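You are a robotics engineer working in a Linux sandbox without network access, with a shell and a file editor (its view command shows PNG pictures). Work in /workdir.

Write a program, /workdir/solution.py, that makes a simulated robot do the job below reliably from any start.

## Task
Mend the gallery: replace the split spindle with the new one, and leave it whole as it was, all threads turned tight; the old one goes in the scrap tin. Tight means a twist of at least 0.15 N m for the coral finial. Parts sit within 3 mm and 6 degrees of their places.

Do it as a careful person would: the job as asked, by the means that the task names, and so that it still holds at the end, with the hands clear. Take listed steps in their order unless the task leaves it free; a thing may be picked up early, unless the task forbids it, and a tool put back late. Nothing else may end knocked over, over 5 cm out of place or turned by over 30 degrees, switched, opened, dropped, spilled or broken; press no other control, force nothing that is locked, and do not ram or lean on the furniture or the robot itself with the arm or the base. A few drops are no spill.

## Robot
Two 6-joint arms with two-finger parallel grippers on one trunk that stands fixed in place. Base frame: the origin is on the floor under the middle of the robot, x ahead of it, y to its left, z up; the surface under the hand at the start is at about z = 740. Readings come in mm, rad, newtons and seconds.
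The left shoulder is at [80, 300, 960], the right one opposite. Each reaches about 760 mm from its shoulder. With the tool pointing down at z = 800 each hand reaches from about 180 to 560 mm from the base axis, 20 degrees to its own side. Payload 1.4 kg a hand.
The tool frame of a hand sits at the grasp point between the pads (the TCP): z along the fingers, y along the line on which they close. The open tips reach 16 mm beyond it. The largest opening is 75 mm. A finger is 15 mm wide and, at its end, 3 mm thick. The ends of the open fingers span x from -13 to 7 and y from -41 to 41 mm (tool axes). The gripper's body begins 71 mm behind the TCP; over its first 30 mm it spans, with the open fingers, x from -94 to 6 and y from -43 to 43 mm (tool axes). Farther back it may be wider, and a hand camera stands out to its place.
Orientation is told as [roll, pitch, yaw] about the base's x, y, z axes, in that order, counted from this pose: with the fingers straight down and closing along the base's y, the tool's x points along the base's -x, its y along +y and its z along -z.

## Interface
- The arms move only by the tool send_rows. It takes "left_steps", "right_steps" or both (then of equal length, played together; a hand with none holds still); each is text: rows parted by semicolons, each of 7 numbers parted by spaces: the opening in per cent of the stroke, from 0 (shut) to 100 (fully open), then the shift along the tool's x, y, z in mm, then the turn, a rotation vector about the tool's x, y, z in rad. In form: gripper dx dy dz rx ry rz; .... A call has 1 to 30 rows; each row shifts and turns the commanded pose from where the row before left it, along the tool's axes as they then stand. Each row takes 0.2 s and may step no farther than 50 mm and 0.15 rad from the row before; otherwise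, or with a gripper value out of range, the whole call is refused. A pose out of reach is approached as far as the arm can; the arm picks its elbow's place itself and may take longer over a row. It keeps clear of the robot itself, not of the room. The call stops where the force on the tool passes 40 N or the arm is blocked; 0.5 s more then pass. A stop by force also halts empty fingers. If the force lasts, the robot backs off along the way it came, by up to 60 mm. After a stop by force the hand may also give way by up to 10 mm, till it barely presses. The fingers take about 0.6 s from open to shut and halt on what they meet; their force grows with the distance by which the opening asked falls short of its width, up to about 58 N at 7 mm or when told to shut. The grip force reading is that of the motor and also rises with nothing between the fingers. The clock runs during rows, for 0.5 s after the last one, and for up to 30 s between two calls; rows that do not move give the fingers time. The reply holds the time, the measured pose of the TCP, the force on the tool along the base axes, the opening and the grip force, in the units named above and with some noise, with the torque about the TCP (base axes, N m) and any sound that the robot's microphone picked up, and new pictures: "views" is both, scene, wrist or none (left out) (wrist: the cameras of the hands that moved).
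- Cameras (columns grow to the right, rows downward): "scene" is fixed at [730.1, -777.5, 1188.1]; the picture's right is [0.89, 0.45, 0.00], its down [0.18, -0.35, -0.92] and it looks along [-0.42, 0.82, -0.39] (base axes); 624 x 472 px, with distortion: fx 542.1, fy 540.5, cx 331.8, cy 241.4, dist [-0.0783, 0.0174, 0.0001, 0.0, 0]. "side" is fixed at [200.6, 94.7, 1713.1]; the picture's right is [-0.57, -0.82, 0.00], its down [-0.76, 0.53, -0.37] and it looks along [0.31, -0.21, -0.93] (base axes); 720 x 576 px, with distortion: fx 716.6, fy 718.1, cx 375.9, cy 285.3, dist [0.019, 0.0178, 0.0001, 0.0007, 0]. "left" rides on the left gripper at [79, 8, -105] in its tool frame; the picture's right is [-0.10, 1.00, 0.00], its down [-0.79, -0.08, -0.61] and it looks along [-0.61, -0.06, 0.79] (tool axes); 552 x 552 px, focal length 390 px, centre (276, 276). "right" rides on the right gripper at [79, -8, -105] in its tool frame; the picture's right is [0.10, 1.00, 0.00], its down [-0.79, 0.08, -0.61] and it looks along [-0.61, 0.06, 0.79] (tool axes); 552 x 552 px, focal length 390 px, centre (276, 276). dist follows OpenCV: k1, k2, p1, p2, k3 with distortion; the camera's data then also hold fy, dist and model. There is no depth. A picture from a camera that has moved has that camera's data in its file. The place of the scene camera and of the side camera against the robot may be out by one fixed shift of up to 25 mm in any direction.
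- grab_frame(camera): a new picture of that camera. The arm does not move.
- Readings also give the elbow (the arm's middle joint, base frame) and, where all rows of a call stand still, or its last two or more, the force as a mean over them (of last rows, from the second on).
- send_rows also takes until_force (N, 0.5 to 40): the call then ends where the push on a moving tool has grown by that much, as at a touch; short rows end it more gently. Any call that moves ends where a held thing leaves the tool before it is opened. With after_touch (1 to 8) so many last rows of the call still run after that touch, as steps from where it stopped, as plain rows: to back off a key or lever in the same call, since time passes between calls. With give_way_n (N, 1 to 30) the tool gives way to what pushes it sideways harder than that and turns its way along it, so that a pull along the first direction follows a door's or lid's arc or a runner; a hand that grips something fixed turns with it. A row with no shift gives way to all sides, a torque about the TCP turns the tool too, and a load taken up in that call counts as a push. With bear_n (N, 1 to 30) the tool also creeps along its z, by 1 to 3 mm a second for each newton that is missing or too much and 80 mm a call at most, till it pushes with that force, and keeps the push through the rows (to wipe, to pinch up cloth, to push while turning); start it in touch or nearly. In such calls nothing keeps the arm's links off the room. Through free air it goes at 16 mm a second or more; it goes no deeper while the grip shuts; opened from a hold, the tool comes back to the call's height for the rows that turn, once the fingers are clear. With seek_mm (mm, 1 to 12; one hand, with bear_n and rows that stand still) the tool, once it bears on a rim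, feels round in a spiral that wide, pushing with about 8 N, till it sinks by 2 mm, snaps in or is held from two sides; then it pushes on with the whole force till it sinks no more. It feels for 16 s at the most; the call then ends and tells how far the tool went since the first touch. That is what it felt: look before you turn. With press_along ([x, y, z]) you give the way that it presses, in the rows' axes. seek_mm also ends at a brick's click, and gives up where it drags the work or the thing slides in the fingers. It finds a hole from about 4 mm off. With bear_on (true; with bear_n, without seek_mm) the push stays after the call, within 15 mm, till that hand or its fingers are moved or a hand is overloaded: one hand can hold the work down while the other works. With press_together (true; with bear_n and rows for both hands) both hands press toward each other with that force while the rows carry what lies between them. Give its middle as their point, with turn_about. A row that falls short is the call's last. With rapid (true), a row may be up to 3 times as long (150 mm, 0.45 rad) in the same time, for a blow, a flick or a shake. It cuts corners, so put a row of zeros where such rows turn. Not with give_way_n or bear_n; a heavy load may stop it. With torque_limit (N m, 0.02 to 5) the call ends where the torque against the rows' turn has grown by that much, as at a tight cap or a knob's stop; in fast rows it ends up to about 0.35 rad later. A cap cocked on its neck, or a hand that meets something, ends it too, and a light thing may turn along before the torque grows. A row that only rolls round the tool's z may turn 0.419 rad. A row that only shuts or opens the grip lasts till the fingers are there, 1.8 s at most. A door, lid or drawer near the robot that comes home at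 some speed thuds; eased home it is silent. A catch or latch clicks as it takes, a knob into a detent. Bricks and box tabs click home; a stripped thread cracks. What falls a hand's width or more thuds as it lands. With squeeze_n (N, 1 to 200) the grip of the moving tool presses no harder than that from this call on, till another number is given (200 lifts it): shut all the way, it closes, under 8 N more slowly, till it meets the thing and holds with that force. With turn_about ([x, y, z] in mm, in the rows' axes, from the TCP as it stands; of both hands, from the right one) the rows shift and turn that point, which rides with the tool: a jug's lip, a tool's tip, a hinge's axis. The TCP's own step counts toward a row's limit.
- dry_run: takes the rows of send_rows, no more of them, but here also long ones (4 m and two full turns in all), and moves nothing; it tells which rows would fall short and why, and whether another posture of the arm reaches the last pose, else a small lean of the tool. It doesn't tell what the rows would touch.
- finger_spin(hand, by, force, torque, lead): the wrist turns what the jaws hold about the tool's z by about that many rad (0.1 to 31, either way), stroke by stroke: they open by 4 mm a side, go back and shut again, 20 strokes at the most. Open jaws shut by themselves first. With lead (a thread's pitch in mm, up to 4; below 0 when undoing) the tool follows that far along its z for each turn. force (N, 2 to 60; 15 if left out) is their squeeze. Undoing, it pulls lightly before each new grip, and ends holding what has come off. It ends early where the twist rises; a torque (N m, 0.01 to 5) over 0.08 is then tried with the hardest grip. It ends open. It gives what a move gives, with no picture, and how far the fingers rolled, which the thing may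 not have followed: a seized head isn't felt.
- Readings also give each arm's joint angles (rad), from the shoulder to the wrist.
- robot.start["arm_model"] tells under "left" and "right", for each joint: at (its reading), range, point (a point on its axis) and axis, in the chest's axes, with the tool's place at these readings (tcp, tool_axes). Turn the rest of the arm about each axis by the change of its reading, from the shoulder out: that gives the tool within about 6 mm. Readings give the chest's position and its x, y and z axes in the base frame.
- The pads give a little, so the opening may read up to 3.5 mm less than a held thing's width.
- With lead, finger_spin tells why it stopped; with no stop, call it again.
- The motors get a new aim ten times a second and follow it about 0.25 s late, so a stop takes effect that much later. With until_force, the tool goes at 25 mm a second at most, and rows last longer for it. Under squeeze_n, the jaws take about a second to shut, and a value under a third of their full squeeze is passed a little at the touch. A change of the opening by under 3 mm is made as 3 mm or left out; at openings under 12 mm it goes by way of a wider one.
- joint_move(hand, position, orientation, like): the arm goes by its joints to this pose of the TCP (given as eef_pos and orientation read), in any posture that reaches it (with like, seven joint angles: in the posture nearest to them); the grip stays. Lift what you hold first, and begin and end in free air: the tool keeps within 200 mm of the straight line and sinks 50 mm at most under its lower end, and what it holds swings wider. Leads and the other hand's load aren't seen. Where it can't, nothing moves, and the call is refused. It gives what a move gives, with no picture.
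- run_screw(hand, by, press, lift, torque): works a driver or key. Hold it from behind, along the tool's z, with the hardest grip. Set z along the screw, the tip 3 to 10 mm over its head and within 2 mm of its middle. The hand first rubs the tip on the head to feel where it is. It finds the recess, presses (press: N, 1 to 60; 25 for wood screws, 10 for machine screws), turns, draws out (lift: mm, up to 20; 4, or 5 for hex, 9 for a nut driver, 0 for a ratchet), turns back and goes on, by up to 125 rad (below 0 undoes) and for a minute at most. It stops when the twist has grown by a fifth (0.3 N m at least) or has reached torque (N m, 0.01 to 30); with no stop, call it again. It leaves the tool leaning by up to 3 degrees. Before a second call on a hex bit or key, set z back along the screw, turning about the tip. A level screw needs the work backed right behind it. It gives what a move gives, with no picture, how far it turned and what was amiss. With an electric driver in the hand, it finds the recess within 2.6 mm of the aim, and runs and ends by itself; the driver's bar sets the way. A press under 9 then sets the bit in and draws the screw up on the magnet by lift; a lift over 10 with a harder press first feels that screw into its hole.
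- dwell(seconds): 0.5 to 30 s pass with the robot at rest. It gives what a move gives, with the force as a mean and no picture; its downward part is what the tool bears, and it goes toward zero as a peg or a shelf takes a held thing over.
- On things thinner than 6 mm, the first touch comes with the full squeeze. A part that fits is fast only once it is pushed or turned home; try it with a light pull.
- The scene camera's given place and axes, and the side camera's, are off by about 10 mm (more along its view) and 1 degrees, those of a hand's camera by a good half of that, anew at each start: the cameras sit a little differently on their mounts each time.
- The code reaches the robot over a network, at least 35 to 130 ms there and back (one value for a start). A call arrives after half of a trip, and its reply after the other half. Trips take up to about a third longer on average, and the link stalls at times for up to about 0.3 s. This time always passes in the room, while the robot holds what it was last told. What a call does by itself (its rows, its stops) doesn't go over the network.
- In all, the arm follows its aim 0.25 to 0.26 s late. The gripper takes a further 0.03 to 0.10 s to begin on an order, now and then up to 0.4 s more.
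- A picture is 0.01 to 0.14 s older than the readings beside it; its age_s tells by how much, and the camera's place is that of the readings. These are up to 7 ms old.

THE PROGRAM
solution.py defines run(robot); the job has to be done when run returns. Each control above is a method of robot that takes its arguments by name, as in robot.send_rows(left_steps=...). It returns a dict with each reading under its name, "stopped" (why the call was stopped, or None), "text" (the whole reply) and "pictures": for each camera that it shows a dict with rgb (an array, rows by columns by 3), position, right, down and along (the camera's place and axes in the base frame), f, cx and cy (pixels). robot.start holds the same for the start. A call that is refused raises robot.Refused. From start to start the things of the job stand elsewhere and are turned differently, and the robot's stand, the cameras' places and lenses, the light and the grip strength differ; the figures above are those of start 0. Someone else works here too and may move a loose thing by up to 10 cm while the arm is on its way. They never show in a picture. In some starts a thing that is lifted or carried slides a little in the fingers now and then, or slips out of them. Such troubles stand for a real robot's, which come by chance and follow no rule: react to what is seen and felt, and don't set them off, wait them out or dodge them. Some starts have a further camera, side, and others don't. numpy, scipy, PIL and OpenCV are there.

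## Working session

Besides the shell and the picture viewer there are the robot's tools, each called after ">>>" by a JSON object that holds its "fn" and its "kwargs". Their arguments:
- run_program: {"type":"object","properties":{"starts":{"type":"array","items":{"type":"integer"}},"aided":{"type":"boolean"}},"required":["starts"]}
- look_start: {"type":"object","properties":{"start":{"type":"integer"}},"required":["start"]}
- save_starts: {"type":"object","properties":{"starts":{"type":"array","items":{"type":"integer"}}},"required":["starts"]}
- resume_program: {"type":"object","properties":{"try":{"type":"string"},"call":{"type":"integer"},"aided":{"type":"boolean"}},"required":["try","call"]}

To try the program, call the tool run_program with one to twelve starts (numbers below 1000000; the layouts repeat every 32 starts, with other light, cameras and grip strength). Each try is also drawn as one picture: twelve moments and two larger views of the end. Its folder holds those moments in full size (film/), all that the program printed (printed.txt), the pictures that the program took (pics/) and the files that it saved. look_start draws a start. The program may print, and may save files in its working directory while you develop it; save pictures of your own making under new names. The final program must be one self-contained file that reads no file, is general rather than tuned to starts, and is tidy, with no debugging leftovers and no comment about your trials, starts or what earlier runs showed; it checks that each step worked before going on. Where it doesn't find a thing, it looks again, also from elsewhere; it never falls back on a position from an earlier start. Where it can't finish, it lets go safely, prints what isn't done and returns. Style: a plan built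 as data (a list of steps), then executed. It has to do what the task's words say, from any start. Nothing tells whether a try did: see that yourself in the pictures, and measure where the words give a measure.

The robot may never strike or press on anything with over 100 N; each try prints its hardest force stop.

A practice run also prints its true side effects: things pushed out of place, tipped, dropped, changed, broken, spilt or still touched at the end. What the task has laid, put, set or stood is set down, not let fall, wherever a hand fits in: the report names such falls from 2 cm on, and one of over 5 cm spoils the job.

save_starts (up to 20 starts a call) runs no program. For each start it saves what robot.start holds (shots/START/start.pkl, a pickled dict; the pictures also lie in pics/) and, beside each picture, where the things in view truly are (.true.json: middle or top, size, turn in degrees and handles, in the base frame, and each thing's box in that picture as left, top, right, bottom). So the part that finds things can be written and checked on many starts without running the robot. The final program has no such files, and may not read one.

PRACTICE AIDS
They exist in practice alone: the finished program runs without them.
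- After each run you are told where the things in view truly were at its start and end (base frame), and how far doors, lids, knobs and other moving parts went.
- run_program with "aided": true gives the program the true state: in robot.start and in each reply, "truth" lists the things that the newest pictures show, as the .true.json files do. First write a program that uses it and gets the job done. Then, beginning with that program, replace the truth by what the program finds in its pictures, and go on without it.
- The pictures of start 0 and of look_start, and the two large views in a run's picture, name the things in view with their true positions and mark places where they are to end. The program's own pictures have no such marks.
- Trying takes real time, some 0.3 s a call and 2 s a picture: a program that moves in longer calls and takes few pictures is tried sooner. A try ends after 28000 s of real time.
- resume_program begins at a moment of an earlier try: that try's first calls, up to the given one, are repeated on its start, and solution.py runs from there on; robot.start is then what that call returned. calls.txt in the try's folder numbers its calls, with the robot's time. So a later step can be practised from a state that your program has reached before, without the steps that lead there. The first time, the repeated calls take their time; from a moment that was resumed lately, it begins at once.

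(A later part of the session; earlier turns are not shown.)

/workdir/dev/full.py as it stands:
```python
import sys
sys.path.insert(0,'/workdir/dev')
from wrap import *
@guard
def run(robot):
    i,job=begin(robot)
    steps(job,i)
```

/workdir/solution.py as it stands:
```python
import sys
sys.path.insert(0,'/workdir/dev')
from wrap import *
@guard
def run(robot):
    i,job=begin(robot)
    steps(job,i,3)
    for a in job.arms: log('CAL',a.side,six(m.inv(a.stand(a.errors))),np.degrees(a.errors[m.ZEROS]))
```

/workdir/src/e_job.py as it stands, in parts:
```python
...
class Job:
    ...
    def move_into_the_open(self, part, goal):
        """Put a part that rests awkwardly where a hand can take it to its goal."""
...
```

>>> {"fn": "run_program", "kwargs": {"starts": [196,228,233,225,229,227,247,224,243,238]}}

```text
start 196: the program ran to its end; ended at 44 s after 16 calls; force stops 0; side effects: none; picture: runs/020_start196/film.png
truly, at the start (base frame, mm): spindle middle [373.0, 204.0, 822.0], turned -45.0 degrees; spindle middle [610.0, -62.0, 796.0], turned -45.0 degrees; spindle middle [437.0, 140.0, 822.0], turned -45.0 degrees; spindle middle [469.0, 108.0, 822.0], turned -45.0 degrees; spindle middle [501.0, 76.0, 822.0], turned -45.0 degrees; gallery rail middle [437.0, 140.0, 859.0], turned -45.0 degrees; oak capping strip middle [437.0, 140.0, 870.0], turned -45.0 degrees; brass collar middle [338.0, 239.0, 878.0], turned -45.0 degrees; brass collar middle [536.0, 41.0, 878.0], turned -45.0 degrees; coral finial middle [338.0, 239.0, 899.0], turned -45.0 degrees; coral finial middle [536.0, 41.0, 899.0], turned -45.0 degrees; split spindle middle [405.0, 172.0, 822.0], turned -45.0 degrees; scrap tray top [239.0, 366.0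, 756.0], turned -45.0 degrees; gallery leaflet middle [582.0, 327.0, 873.0], turned -44.0 degrees; scrap tin middle [239.0, 366.0, 764.0], turned -45.0 degrees; dresser gallery middle [412.0, 115.0, 822.0], turned -45.0 degrees
truly, at the end (base frame, mm): spindle middle [373.0, 204.0, 822.0], turned -45.0 degrees; spindle middle [610.0, -62.0, 796.0], turned -45.0 degrees; spindle middle [437.0, 140.0, 822.0], turned -45.0 degrees; spindle middle [469.0, 108.0, 822.0], turned -45.0 degrees; spindle middle [501.0, 76.0, 822.0], turned -45.0 degrees; gallery rail middle [437.0, 140.0, 859.0], turned -45.0 degrees; oak capping strip middle [437.0, 140.0, 870.0], turned -45.0 degrees; brass collar middle [338.0, 239.0, 878.0], turned -45.0 degrees; brass collar middle [536.0, 41.0, 878.0], turned -45.0 degrees; coral finial middle [338.0, 239.0, 899.0], turned -45.0 degrees; coral finial middle [536.0, 41.0, 899.0], turned -45.0 degrees; split spindle middle [405.0, 172.0, 822.0], turned -45.0 degrees; scrap tray top [239.0, 366.0, 756.0], turned -45.0 degrees; dresser gallery middle [412.0, 115.0, 822.0], turned -45.0 degrees; repair work board middle [391.0, 94.0, 753.0], turned -45.0 degrees; gallery leaflet middle [582.0, 327.0, 873.0], turned -44.0 degrees

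start 228: the program ran to its end; ended at 45 s after 16 calls; force stops 0; side effects: none; picture: runs/020_start228/film.png
truly, at the start (base frame, mm): spindle middle [373.0, 204.0, 822.0], turned -45.0 degrees; spindle middle [610.0, -62.0, 796.0], turned -45.0 degrees; spindle middle [437.0, 140.0, 822.0], turned -45.0 degrees; spindle middle [469.0, 108.0, 822.0], turned -45.0 degrees; spindle middle [501.0, 76.0, 822.0], turned -45.0 degrees; gallery rail middle [437.0, 140.0, 859.0], turned -45.0 degrees; oak capping strip middle [437.0, 140.0, 870.0], turned -45.0 degrees; brass collar middle [338.0, 239.0, 878.0], turned -45.0 degrees; brass collar middle [536.0, 41.0, 878.0], turned -45.0 degrees; coral finial middle [338.0, 239.0, 899.0], turned -45.0 degrees; coral finial middle [536.0, 41.0, 899.0], turned -45.0 degrees; split spindle middle [405.0, 172.0, 822.0], turned -45.0 degrees; scrap tray top [239.0, 366.0, 756.0], turned -45.0 degrees; gallery leaflet middle [582.0, 327.0, 873.0], turned -44.0 degrees; scrap tin middle [239.0, 366.0, 764.0], turned -45.0 degrees; dresser gallery middle [412.0, 115.0, 822.0], turned -45.0 degrees
truly, at the end (base frame, mm): spindle middle [373.0, 204.0, 822.0], turned -45.0 degrees; spindle middle [610.0, -62.0, 796.0], turned -45.0 degrees; spindle middle [437.0, 140.0, 822.0], turned -45.0 degrees; spindle middle [469.0, 108.0, 822.0], turned -45.0 degrees; spindle middle [501.0, 76.0, 822.0], turned -45.0 degrees; gallery rail middle [437.0, 140.0, 859.0], turned -45.0 degrees; oak capping strip middle [437.0, 140.0, 870.0], turned -45.0 degrees; brass collar middle [338.0, 239.0, 878.0], turned -45.0 degrees; brass collar middle [536.0, 41.0, 878.0], turned -45.0 degrees; coral finial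 middle [338.0, 239.0, 899.0], turned -45.0 degrees; coral finial middle [536.0, 41.0, 899.0], turned -45.0 degrees; split spindle middle [405.0, 172.0, 822.0], turned -45.0 degrees; scrap tray top [239.0, 366.0, 756.0], turned -45.0 degrees; dresser gallery middle [412.0, 115.0, 822.0], turned -45.0 degrees; repair work board middle [391.0, 94.0, 753.0], turned -45.0 degrees; gallery leaflet middle [582.0, 327.0, 873.0], turned -44.0 degrees

start 233: the program ran to its end; ended at 50 s after 17 calls; force stops 0; side effects: none; picture: runs/020_start233/film.png
truly, at the start (base frame, mm): spindle middle [373.0, 204.0, 822.0], turned -45.0 degrees; spindle middle [610.0, -62.0, 796.0], turned -45.0 degrees; spindle middle [437.0, 140.0, 822.0], turned -45.0 degrees; spindle middle [469.0, 108.0, 822.0], turned -45.0 degrees; spindle middle [501.0, 76.0, 822.0], turned -45.0 degrees; gallery rail middle [437.0, 140.0, 859.0], turned -45.0 degrees; oak capping strip middle [437.0, 140.0, 870.0], turned -45.0 degrees; brass collar middle [338.0, 239.0, 878.0], turned -45.0 degrees; brass collar middle [536.0, 41.0, 878.0], turned -45.0 degrees; coral finial middle [338.0, 239.0, 899.0], turned -45.0 degrees; coral finial middle [536.0, 41.0, 899.0], turned -45.0 degrees; split spindle middle [405.0, 172.0, 822.0], turned -45.0 degrees; scrap tray top [239.0, 366.0, 756.0], turned -45.0 degrees; gallery leaflet middle [599.0, 334.0, 873.0], turned -36.0 degrees; scrap tin middle [239.0, 366.0, 764.0], turned -45.0 degrees; dresser gallery middle [412.0, 115.0, 822.0], turned -45.0 degrees
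truly, at the end (base frame, mm): spindle middle [373.0, 204.0, 822.0], turned -45.0 degrees; spindle middle [610.0, -62.0, 796.0], turned -45.0 degrees; spindle middle [437.0, 140.0, 822.0], turned -45.0 degrees; spindle middle [469.0, 108.0, 822.0], turned -45.0 degrees; spindle middle [501.0, 76.0, 822.0], turned -45.0 degrees; gallery rail middle [437.0, 140.0, 859.0], turned -45.0 degrees; oak capping strip middle [437.0, 140.0, 870.0], turned -45.0 degrees; brass collar middle [338.0, 239.0, 878.0], turned -45.0 degrees; brass collar middle [536.0, 41.0, 878.0], turned -45.0 degrees; coral finial middle [338.0, 239.0, 899.0], turned -45.0 degrees; coral finial middle [536.0, 41.0, 899.0], turned -45.0 degrees; split spindle middle [405.0, 172.0, 822.0], turned -45.0 degrees; scrap tray top [239.0, 366.0, 756.0], turned -45.0 degrees; repair work board middle [391.0, 94.0, 753.0], turned -45.0 degrees; dresser gallery middle [412.0, 115.0, 822.0], turned -45.0 degrees; scrap tin middle [239.0, 366.0, 764.0], turned -45.0 degrees

start 225: the program ran to its end; ended at 46 s after 16 calls; force stops 0; side effects: none; picture: runs/020_start225/film.png
truly, at the start (base frame, mm): spindle middle [338.0, 239.0, 822.0], turned -45.0 degrees; spindle middle [575.0, -26.0, 796.0], turned -45.0 degrees; spindle middle [402.0, 175.0, 822.0], turned -45.0 degrees; spindle middle [433.0, 144.0, 822.0], turned -45.0 degrees; spindle middle [465.0, 112.0, 822.0], turned -45.0 degrees; gallery rail middle [402.0, 175.0, 859.0], turned -45.0 degrees; oak capping strip middle [402.0, 175.0, 870.0], turned -45.0 degrees; brass collar middle [303.0, 274.0, 878.0], turned -45.0 degrees; brass collar middle [501.0, 76.0, 878.0], turned -45.0 degrees; coral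 finial middle [303.0, 274.0, 899.0], turned -45.0 degrees; coral finial middle [501.0, 76.0, 899.0], turned -45.0 degrees; split spindle middle [370.0, 207.0, 822.0], turned -45.0 degrees; scrap tray top [204.0, 402.0, 756.0], turned -45.0 degrees; gallery leaflet middle [545.0, 358.0, 873.0], turned -47.0 degrees; dresser gallery middle [377.0, 151.0, 822.0], turned -45.0 degrees; repair work board middle [356.0, 129.0, 753.0], turned -45.0 degrees
truly, at the end (base frame, mm): spindle middle [338.0, 239.0, 822.0], turned -45.0 degrees; spindle middle [575.0, -26.0, 796.0], turned -45.0 degrees; spindle middle [402.0, 175.0, 822.0], turned -45.0 degrees; spindle middle [433.0, 144.0, 822.0], turned -45.0 degrees; spindle middle [465.0, 112.0, 822.0], turned -45.0 degrees; gallery rail middle [402.0, 175.0, 859.0], turned -45.0 degrees; oak capping strip middle [402.0, 175.0, 870.0], turned -45.0 degrees; brass collar middle [303.0, 274.0, 878.0], turned -45.0 degrees; brass collar middle [501.0, 76.0, 878.0], turned -45.0 degrees; coral finial middle [303.0, 274.0, 899.0], turned -45.0 degrees; coral finial middle [501.0, 76.0, 899.0], turned -45.0 degrees; split spindle middle [370.0, 207.0, 822.0], turned -45.0 degrees; scrap tray top [204.0, 402.0, 756.0], turned -45.0 degrees; dresser gallery middle [377.0, 151.0, 822.0], turned -45.0 degrees; repair work board middle [356.0, 129.0, 753.0], turned -45.0 degrees; gallery leaflet middle [545.0, 358.0, 873.0], turned -47.0 degrees

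start 229: the program ran to its end; ended at 48 s after 16 calls; force stops 0; side effects: none; picture: runs/020_start229/film.png
truly, at the start (base frame, mm): spindle middle [338.0, 239.0, 822.0], turned -45.0 degrees; spindle middle [575.0, -26.0, 796.0], turned -45.0 degrees; spindle middle [402.0, 175.0, 822.0], turned -45.0 degrees; spindle middle [433.0, 144.0, 822.0], turned -45.0 degrees; spindle middle [465.0, 112.0, 822.0], turned -45.0 degrees; gallery rail middle [402.0, 175.0, 859.0], turned -45.0 degrees; oak capping strip middle [402.0, 175.0, 870.0], turned -45.0 degrees; brass collar middle [303.0, 274.0, 878.0], turned -45.0 degrees; brass collar middle [501.0, 76.0, 878.0], turned -45.0 degrees; coral finial middle [303.0, 274.0, 899.0], turned -45.0 degrees; coral finial middle [501.0, 76.0, 899.0], turned -45.0 degrees; split spindle middle [370.0, 207.0, 822.0], turned -45.0 degrees; scrap tray top [204.0, 402.0, 756.0], turned -45.0 degrees; dresser gallery middle [377.0, 151.0, 822.0], turned -45.0 degrees; gallery leaflet middle [587.0, 334.0, 873.0], turned -44.0 degrees; repair work board middle [356.0, 129.0, 753.0], turned -45.0 degrees
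truly, at the end (base frame, mm): spindle middle [338.0, 239.0, 822.0], turned -45.0 degrees; spindle middle [575.0, -26.0, 796.0], turned -45.0 degrees; spindle middle [402.0, 175.0, 822.0], turned -45.0 degrees; spindle middle [433.0, 144.0, 822.0], turned -45.0 degrees; spindle middle [465.0, 112.0, 822.0], turned -45.0 degrees; gallery rail middle [402.0, 175.0, 859.0], turned -45.0 degrees; oak capping strip middle [402.0, 175.0, 870.0], turned -45.0 degrees; brass collar middle [303.0, 274.0, 878.0], turned -45.0 degrees; brass collar middle [501.0, 76.0, 878.0], turned -45.0 degrees; coral finial middle [303.0, 274.0, 899.0], turned -45.0 degrees; coral finial middle [501.0, 76.0, 899.0], turned -45.0 degrees; split spindle middle [370.0, 207.0, 822.0], turned -45.0 degrees; scrap tray top [204.0, 402.0, 756.0], turned -45.0 degrees; dresser gallery middle [377.0, 151.0, 822.0], turned -45.0 degrees; repair work board middle [356.0, 129.0, 753.0], turned -45.0 degrees; gallery leaflet middle [587.0, 334.0, 873.0], turned -44.0 degrees

start 227: the program ran to its end; ended at 41 s after 15 calls; force stops 0; side effects: none; picture: runs/020_start227/film.png
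truly, at the start (base frame, mm): spindle middle [408.0, 80.0, 822.0], turned -90.0 degrees; spindle middle [388.0, -275.0, 796.0], turned -90.0 degrees; spindle middle [408.0, -10.0, 822.0], turned -90.0 degrees; spindle middle [408.0, -55.0, 822.0], turned -90.0 degrees; spindle middle [408.0, -100.0, 822.0], turned -90.0 degrees; gallery rail middle [408.0, -10.0, 859.0], turned -90.0 degrees; oak capping strip middle [408.0, -10.0, 870.0], turned -90.0 degrees; brass collar middle [408.0, 130.0, 878.0], turned -90.0 degrees; brass collar middle [408.0, -150.0, 878.0], turned -90.0 degrees; coral finial middle [408.0, 130.0, 899.0], turned -90.0 degrees; coral finial middle [408.0, -150.0, 899.0], turned -90.0 degrees; split spindle middle [408.0, 35.0, 822.0], turned -90.0 degrees; scrap tray top [428.0, 290.0, 756.0], turned -90.0 degrees; scrap tin middle [428.0, 290.0, 764.0], turned -90.0 degrees; paint-spattered t-shirt middle [675.0, 364.0, 780.0], its own corners (two of the hem, then the upper outer ends) [[557.0, 373.0, 742.0], [686.0, 383.0, 741.0], [573.0, 258.0, 741.0], [602.0, 433.0, 741.0]], the middle of its top edge [808.0, 338.0, 746.0], 13% lying open; duster middle [672.0, -363.0, 758.0], its own corners [[732.0, -334.0, 741.0], [807.0, -405.0, 751.0], [599.0, -459.0, 741.0], [590.0, -247.0, 741.0]], 27% lying open
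truly, at the end (base frame, mm): spindle middle [408.0, 80.0, 822.0], turned -90.0 degrees; spindle middle [388.0, -275.0, 796.0], turned -90.0 degrees; spindle middle [408.0, -10.0, 822.0], turned -90.0 degrees; spindle middle [408.0, -55.0, 822.0], turned -90.0 degrees; spindle middle [408.0, -100.0, 822.0], turned -90.0 degrees; gallery rail middle [408.0, -10.0, 859.0], turned -90.0 degrees; oak capping strip middle [408.0, -10.0, 870.0], turned -90.0 degrees; brass collar middle [408.0, 130.0, 878.0], turned -90.0 degrees; brass collar middle [408.0, -150.0, 878.0], turned -90.0 degrees; coral finial middle [408.0, 130.0, 899.0], turned -90.0 degrees; coral finial middle [408.0, -150.0, 899.0], turned -90.0 degrees; split spindle middle [408.0, 35.0, 822.0], turned -90.0 degrees; scrap tray top [428.0, 290.0, 756.0], turned -90.0 degrees; duster middle [672.0, -363.0, 758.0], its own corners [[732.0, -334.0, 741.0], [807.0, -405.0, 751.0], [599.0, -459.0, 741.0], [590.0, -247.0, 741.0]], 27% lying open; repair work board middle [343.0, -10.0, 753.0], turned -90.0 degrees; dresser gallery middle [373.0, -10.0, 822.0], turned -90.0 degrees

start 247: the program ran to its end; ended at 39 s after 15 calls; force stops 0; side effects: none; picture: runs/020_start247/film.png
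truly, at the start (base frame, mm): spindle middle [508.0, -120.0, 822.0], turned -90.0 degrees; spindle middle [488.0, -475.0, 796.0], turned -90.0 degrees; spindle middle [508.0, -210.0, 822.0], turned -90.0 degrees; spindle middle [508.0, -255.0, 822.0], turned -90.0 degrees; spindle middle [508.0, -300.0, 822.0], turned -90.0 degrees; gallery rail middle [508.0, -210.0, 859.0], turned -90.0 degrees; oak capping strip middle [508.0, -210.0, 870.0], turned -90.0 degrees; brass collar middle [508.0, -70.0, 878.0], turned -90.0 degrees; brass collar middle [508.0, -350.0, 878.0], turned -90.0 degrees; coral finial middle [508.0, -70.0, 899.0], turned -90.0 degrees; coral finial middle [508.0, -350.0, 899.0], turned -90.0 degrees; split spindle middle [508.0, -165.0, 822.0], turned -90.0 degrees; scrap tray top [528.0, 90.0, 756.0], turned -90.0 degrees; scrap tin middle [528.0, 90.0, 764.0], turned -90.0 degrees; paint-spattered t-shirt middle [775.0, 164.0, 780.0], its own corners (two of the hem, then the upper outer ends) [[657.0, 173.0, 742.0], [786.0, 183.0, 741.0], [673.0, 58.0, 741.0], [702.0, 233.0, 741.0]], the middle of its top edge [908.0, 138.0, 746.0], 13% lying open
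truly, at the end (base frame, mm): spindle middle [508.0, -120.0, 822.0], turned -90.0 degrees; spindle middle [488.0, -475.0, 796.0], turned -90.0 degrees; spindle middle [508.0, -210.0, 822.0], turned -90.0 degrees; spindle middle [508.0, -255.0, 822.0], turned -90.0 degrees; spindle middle [508.0, -300.0, 822.0], turned -90.0 degrees; gallery rail middle [508.0, -210.0, 859.0], turned -90.0 degrees; oak capping strip middle [508.0, -210.0, 870.0], turned -90.0 degrees; brass collar middle [508.0, -70.0, 878.0], turned -90.0 degrees; brass collar middle [508.0, -350.0, 878.0], turned -90.0 degrees; coral finial middle [508.0, -70.0, 899.0], turned -90.0 degrees; coral finial middle [508.0, -350.0, 899.0], turned -90.0 degrees; split spindle middle [508.0, -165.0, 822.0], turned -90.0 degrees; scrap tray top [528.0, 90.0, 756.0], turned -90.0 degrees; repair work board middle [443.0, -210.0, 753.0], turned -90.0 degrees; dresser gallery middle [473.0, -210.0, 822.0], turned -90.0 degrees; duster middle [772.0, -563.0, 758.0], its own corners [[832.0, -534.0, 741.0], [907.0, -605.0, 751.0], [699.0, -659.0, 741.0], [690.0, -447.0, 741.0]], 27% lying open

start 224: the program ran to its end; ended at 37 s after 15 calls; force stops 0; side effects: none; picture: runs/020_start224/film.png
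truly, at the start (base frame, mm): spindle middle [508.0, -70.0, 822.0], turned -90.0 degrees; spindle middle [488.0, -425.0, 796.0], turned -90.0 degrees; spindle middle [508.0, -160.0, 822.0], turned -90.0 degrees; spindle middle [508.0, -205.0, 822.0], turned -90.0 degrees; spindle middle [508.0, -250.0, 822.0], turned -90.0 degrees; gallery rail middle [508.0, -160.0, 859.0], turned -90.0 degrees; oak capping strip middle [508.0, -160.0, 870.0], turned -90.0 degrees; brass collar middle [508.0, -20.0, 878.0], turned -90.0 degrees; brass collar middle [508.0, -300.0, 878.0], turned -90.0 degrees; coral finial middle [508.0, -20.0, 899.0], turned -90.0 degrees; coral finial middle [508.0, -300.0, 899.0], turned -90.0 degrees; split spindle middle [508.0, -115.0, 822.0], turned -90.0 degrees; scrap tray top [528.0, 140.0, 756.0], turned -90.0 degrees; repair work board middle [443.0, -160.0, 753.0], turned -90.0 degrees; dresser gallery middle [473.0, -160.0, 822.0], turned -90.0 degrees; scrap tin middle [528.0, 140.0, 764.0], turned -90.0 degrees
truly, at the end (base frame, mm): spindle middle [508.0, -70.0, 822.0], turned -90.0 degrees; spindle middle [488.0, -425.0, 796.0], turned -90.0 degrees; spindle middle [508.0, -160.0, 822.0], turned -90.0 degrees; spindle middle [508.0, -205.0, 822.0], turned -90.0 degrees; spindle middle [508.0, -250.0, 822.0], turned -90.0 degrees; gallery rail middle [508.0, -160.0, 859.0], turned -90.0 degrees; oak capping strip middle [508.0, -160.0, 870.0], turned -90.0 degrees; brass collar middle [508.0, -20.0, 878.0], turned -90.0 degrees; brass collar middle [508.0, -300.0, 878.0], turned -90.0 degrees; coral finial middle [508.0, -20.0, 899.0], turned -90.0 degrees; coral finial middle [508.0, -300.0, 899.0], turned -90.0 degrees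; split spindle middle [508.0, -115.0, 822.0], turned -90.0 degrees; scrap tray top [528.0, 140.0, 756.0], turned -90.0 degrees; repair work board middle [443.0, -160.0, 753.0], turned -90.0 degrees; dresser gallery middle [473.0, -160.0, 822.0], turned -90.0 degrees; duster middle [772.0, -513.0, 758.0], its own corners [[832.0, -484.0, 741.0], [907.0, -555.0, 751.0], [699.0, -609.0, 741.0], [690.0, -397.0, 741.0]], 27% lying open

start 243: the program ran to its end; ended at 37 s after 15 calls; force stops 0; side effects: none; picture: runs/020_start243/film.png
truly, at the start (base frame, mm): spindle middle [458.0, -120.0, 822.0], turned -90.0 degrees; spindle middle [438.0, -475.0, 796.0], turned -90.0 degrees; spindle middle [458.0, -210.0, 822.0], turned -90.0 degrees; spindle middle [458.0, -255.0, 822.0], turned -90.0 degrees; spindle middle [458.0, -300.0, 822.0], turned -90.0 degrees; gallery rail middle [458.0, -210.0, 859.0], turned -90.0 degrees; oak capping strip middle [458.0, -210.0, 870.0], turned -90.0 degrees; brass collar middle [458.0, -70.0, 878.0], turned -90.0 degrees; brass collar middle [458.0, -350.0, 878.0], turned -90.0 degrees; coral finial middle [458.0, -70.0, 899.0], turned -90.0 degrees; coral finial middle [458.0, -350.0, 899.0], turned -90.0 degrees; split spindle middle [458.0, -165.0, 822.0], turned -90.0 degrees; scrap tray top [478.0, 90.0, 756.0], turned -90.0 degrees; dresser gallery middle [423.0, -210.0, 822.0], turned -90.0 degrees; repair work board middle [393.0, -210.0, 753.0], turned -90.0 degrees; scrap tin middle [478.0, 90.0, 764.0], turned -90.0 degrees
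truly, at the end (base frame, mm): spindle middle [458.0, -120.0, 822.0], turned -90.0 degrees; spindle middle [438.0, -475.0, 796.0], turned -90.0 degrees; spindle middle [458.0, -210.0, 822.0], turned -90.0 degrees; spindle middle [458.0, -255.0, 822.0], turned -90.0 degrees; spindle middle [458.0, -300.0, 822.0], turned -90.0 degrees; gallery rail middle [458.0, -210.0, 859.0], turned -90.0 degrees; oak capping strip middle [458.0, -210.0, 870.0], turned -90.0 degrees; brass collar middle [458.0, -70.0, 878.0], turned -90.0 degrees; brass collar middle [458.0, -350.0, 878.0], turned -90.0 degrees; coral finial middle [458.0, -70.0, 899.0], turned -90.0 degrees; coral finial middle [458.0, -350.0, 899.0], turned -90.0 degrees; split spindle middle [458.0, -165.0, 822.0], turned -90.0 degrees; scrap tray top [478.0, 90.0, 756.0], turned -90.0 degrees; repair work board middle [393.0, -210.0, 753.0], turned -90.0 degrees; dresser gallery middle [423.0, -210.0, 822.0], turned -90.0 degrees; duster middle [722.0, -563.0, 758.0], its own corners [[782.0, -534.0, 741.0], [857.0, -605.0, 751.0], [649.0, -659.0, 741.0], [640.0, -447.0, 741.0]], 27% lying open

start 238: the program ran to its end; ended at 39 s after 15 calls; force stops 0; side effects: none; picture: runs/020_start238/film.png
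truly, at the start (base frame, mm): spindle middle [408.0, -20.0, 822.0], turned -90.0 degrees; spindle middle [388.0, -375.0, 796.0], turned -90.0 degrees; spindle middle [408.0, -110.0, 822.0], turned -90.0 degrees; spindle middle [408.0, -155.0, 822.0], turned -90.0 degrees; spindle middle [408.0, -200.0, 822.0], turned -90.0 degrees; gallery rail middle [408.0, -110.0, 859.0], turned -90.0 degrees; oak capping strip middle [408.0, -110.0, 870.0], turned -90.0 degrees; brass collar middle [408.0, 30.0, 878.0], turned -90.0 degrees; brass collar middle [408.0, -250.0, 878.0], turned -90.0 degrees; coral finial middle [408.0, 30.0, 899.0], turned -90.0 degrees; coral finial middle [408.0, -250.0, 899.0], turned -90.0 degrees; split spindle middle [408.0, -65.0, 822.0], turned -90.0 degrees; scrap tray top [428.0, 190.0, 756.0], turned -90.0 degrees; scrap tin middle [428.0, 190.0, 764.0], turned -90.0 degrees; repair work board middle [343.0, -110.0, 753.0], turned -90.0 degrees; dresser gallery middle [373.0, -110.0, 822.0], turned -90.0 degrees
truly, at the end (base frame, mm): spindle middle [408.0, -20.0, 822.0], turned -90.0 degrees; spindle middle [388.0, -375.0, 796.0], turned -90.0 degrees; spindle middle [408.0, -110.0, 822.0], turned -90.0 degrees; spindle middle [408.0, -155.0, 822.0], turned -90.0 degrees; spindle middle [408.0, -200.0, 822.0], turned -90.0 degrees; gallery rail middle [408.0, -110.0, 859.0], turned -90.0 degrees; oak capping strip middle [408.0, -110.0, 870.0], turned -90.0 degrees; brass collar middle [408.0, 30.0, 878.0], turned -90.0 degrees; brass collar middle [408.0, -250.0, 878.0], turned -90.0 degrees; coral finial middle [408.0, 30.0, 899.0], turned -90.0 degrees; coral finial middle [408.0, -250.0, 899.0], turned -90.0 degrees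; split spindle middle [408.0, -65.0, 822.0], turned -90.0 degrees; scrap tray top [428.0, 190.0, 756.0], turned -90.0 degrees; duster middle [672.0, -463.0, 758.0], its own corners [[732.0, -434.0, 741.0], [807.0, -505.0, 751.0], [599.0, -559.0, 741.0], [590.0, -347.0, 741.0]], 27% lying open; repair work board middle [343.0, -110.0, 753.0], turned -90.0 degrees; dresser gallery middle [373.0, -110.0, 822.0], turned -90.0 degrees
```

```bash
cd /workdir
for d in runs/020_start*; do echo -n "${d#*start}: "; grep "fit v.* teal 29" $d/log.txt | awk 'NR%2==0{printf "%s ",$10}'; grep CAL $d/log.txt | sed 's/.*CAL//; s/  */ /g' | tr '\n' ' '; echo; done | cut -c1-230; cat tmp/t21.txt
```

```text
196: n n n n  right [418.77 143.28 755.17 0.49 1. -45.06] [-0.24 0.24 0.1 3.93 -1.44 -0.5 ]  left [418.23 130.88 752.12 -0.61 0.39 -45.24] [-0.11 0.33 0.3 4.13 -1.6 1.75] 
224: n n n n  right [ 503.45 -158.06 747.42 -0.41 0.79 -89.96] [-0.02 0.51 0.04 0.6 -0.43 0.11]  left [ 510.18 -160.01 749.44 -0.86 0.39 -89.91] [ 0.07 0.08 -0.14 -0.74 1.43 1.77] 
225: n n n n  right [385.2 178.41 752.33 -0.09 0.85 -44.61] [-0.09 0.23 0.06 2.66 -0.69 0.18]  left [393.71 169.52 749.34 -0.57 0.64 -45.45] [-0.06 0.56 -0.05 1.3 -0.98 2.84] 
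227: n n n n  right [429.37 -11.84 748.62 -0.17 0.4 -89.92] [ 0.1 -0.19 -0.01 -5.33 0.57 -1.46]  left [393.21 -14.03 751.69 -0.93 0.49 -90.27] [-0.17 0.15 -0.01 2.45 -2.12 -3.73] 
228: n n n n  right [416.37 143.56 754.43 0.25 1.17 -44.75] [-0.28 0.27 0.11 3.93 -1.63 -0.54]  left [418.76 130.88 752.38 -0.54 0.32 -45.21] [-0.1 0.27 0.26 4.2 -1.58 1.78] 
229: n n n n  right [399.46 183.02 751.26 0.12 1.2 -44.66] [ 0.08 0.47 -0.08 -0.82 -1.1 3.22]  left [401.44 172.9 749.14 -0.53 0.54 -45.11] [-0.06 0.34 -0.17 -0.14 -0.8 -1.89] 
233: n n n n  right [430.79 146.88 751.64 0.19 0.7 -44.25] [-0.07 0.21 0. 0.12 -2.13 -0.57]  left [433. 143.06 750.24 -0.29 0.41 -44.62] [ 0.04 0.07 -0.02 1.35 2.34 2.46] 
238: n n n n  right [ 425.4 -112.15 750.56 0.13 0.57 -90. ] [ 0.03 -0.21 0.12 -4.36 0.66 -2.26]  left [ 398.35 -114.57 752.45 -1.15 0.39 -89.93] [-0.08 0.25 -0.02 1.4 -0.4 2.21] 
243: n n n n  right [ 443.8 -214.87 749.96 -0.65 0.28 -90.25] [-0.02 0.24 0.2 3.05 1.16 -0.9 ]  left [ 463.78 -212.64 748.24 -0.49 0.27 -90.74] [ 0.14 0.31 -0.29 -2.3 1.41 1.22] 
247: n n n n  right [ 509.21 -213.65 747.53 -0.57 0.3 -90.69] [ 0.11 0.21 0.21 -0.48 1.63 3.3 ]  left [ 504.07 -210.42 751.98 -0.72 0.23 -89.94] [-0.1 -0.23 -0.06 0.63 -0.11 -1.62] 
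0 | l:ok2,16s | r:ok2,16s | n[125 -32  40]140 FAIL no hand can  27s | l:ok1,2s | r:ok2,18s | n:ok2,5s | l:ok1,1s | r:ok2,21s | n[91 77  0]-20 FAIL no hand can  22s
2 | l:ok1,1s | r:ok2,15s | n:ok2,7s | l:ok1,1s | r:ok2,14s | n:ok1,1s | l:ok1,1s | r[112 -16  40]120 FAIL no hand can  16s | n:ok2,4s
8 | l:ok1,1s | r:ok1,1s | n[69 -3 40]-50 FAIL no hand can  21s | l:ok1,1s | r:ok2,12s | n:ok1,2s | l:ok1,1s | r:ok1,0s | n:ok1,2s
```

```bash
cd /workdir; for d in runs/020_start*; do grep "fit v.* teal 29" $d/log.txt | awk 'NR%2==0{printf "%s ",$9}'; echo -n "| "; done; cp dev/full.py solution.py
```

```text
0.91 0.91 0.80 0.85 | 0.90 0.93 0.95 0.88 | 0.90 0.91 0.90 0.89 | 0.93 0.88 0.87 0.87 | 0.88 0.90 0.88 0.93 | 0.91 0.91 0.90 0.87 | 0.89 0.87 0.86 0.84 | 0.85 0.87 0.90 0.91 | 0.89 0.90 0.86 0.89 | 0.90 0.93 0.93 0.87 | 
```

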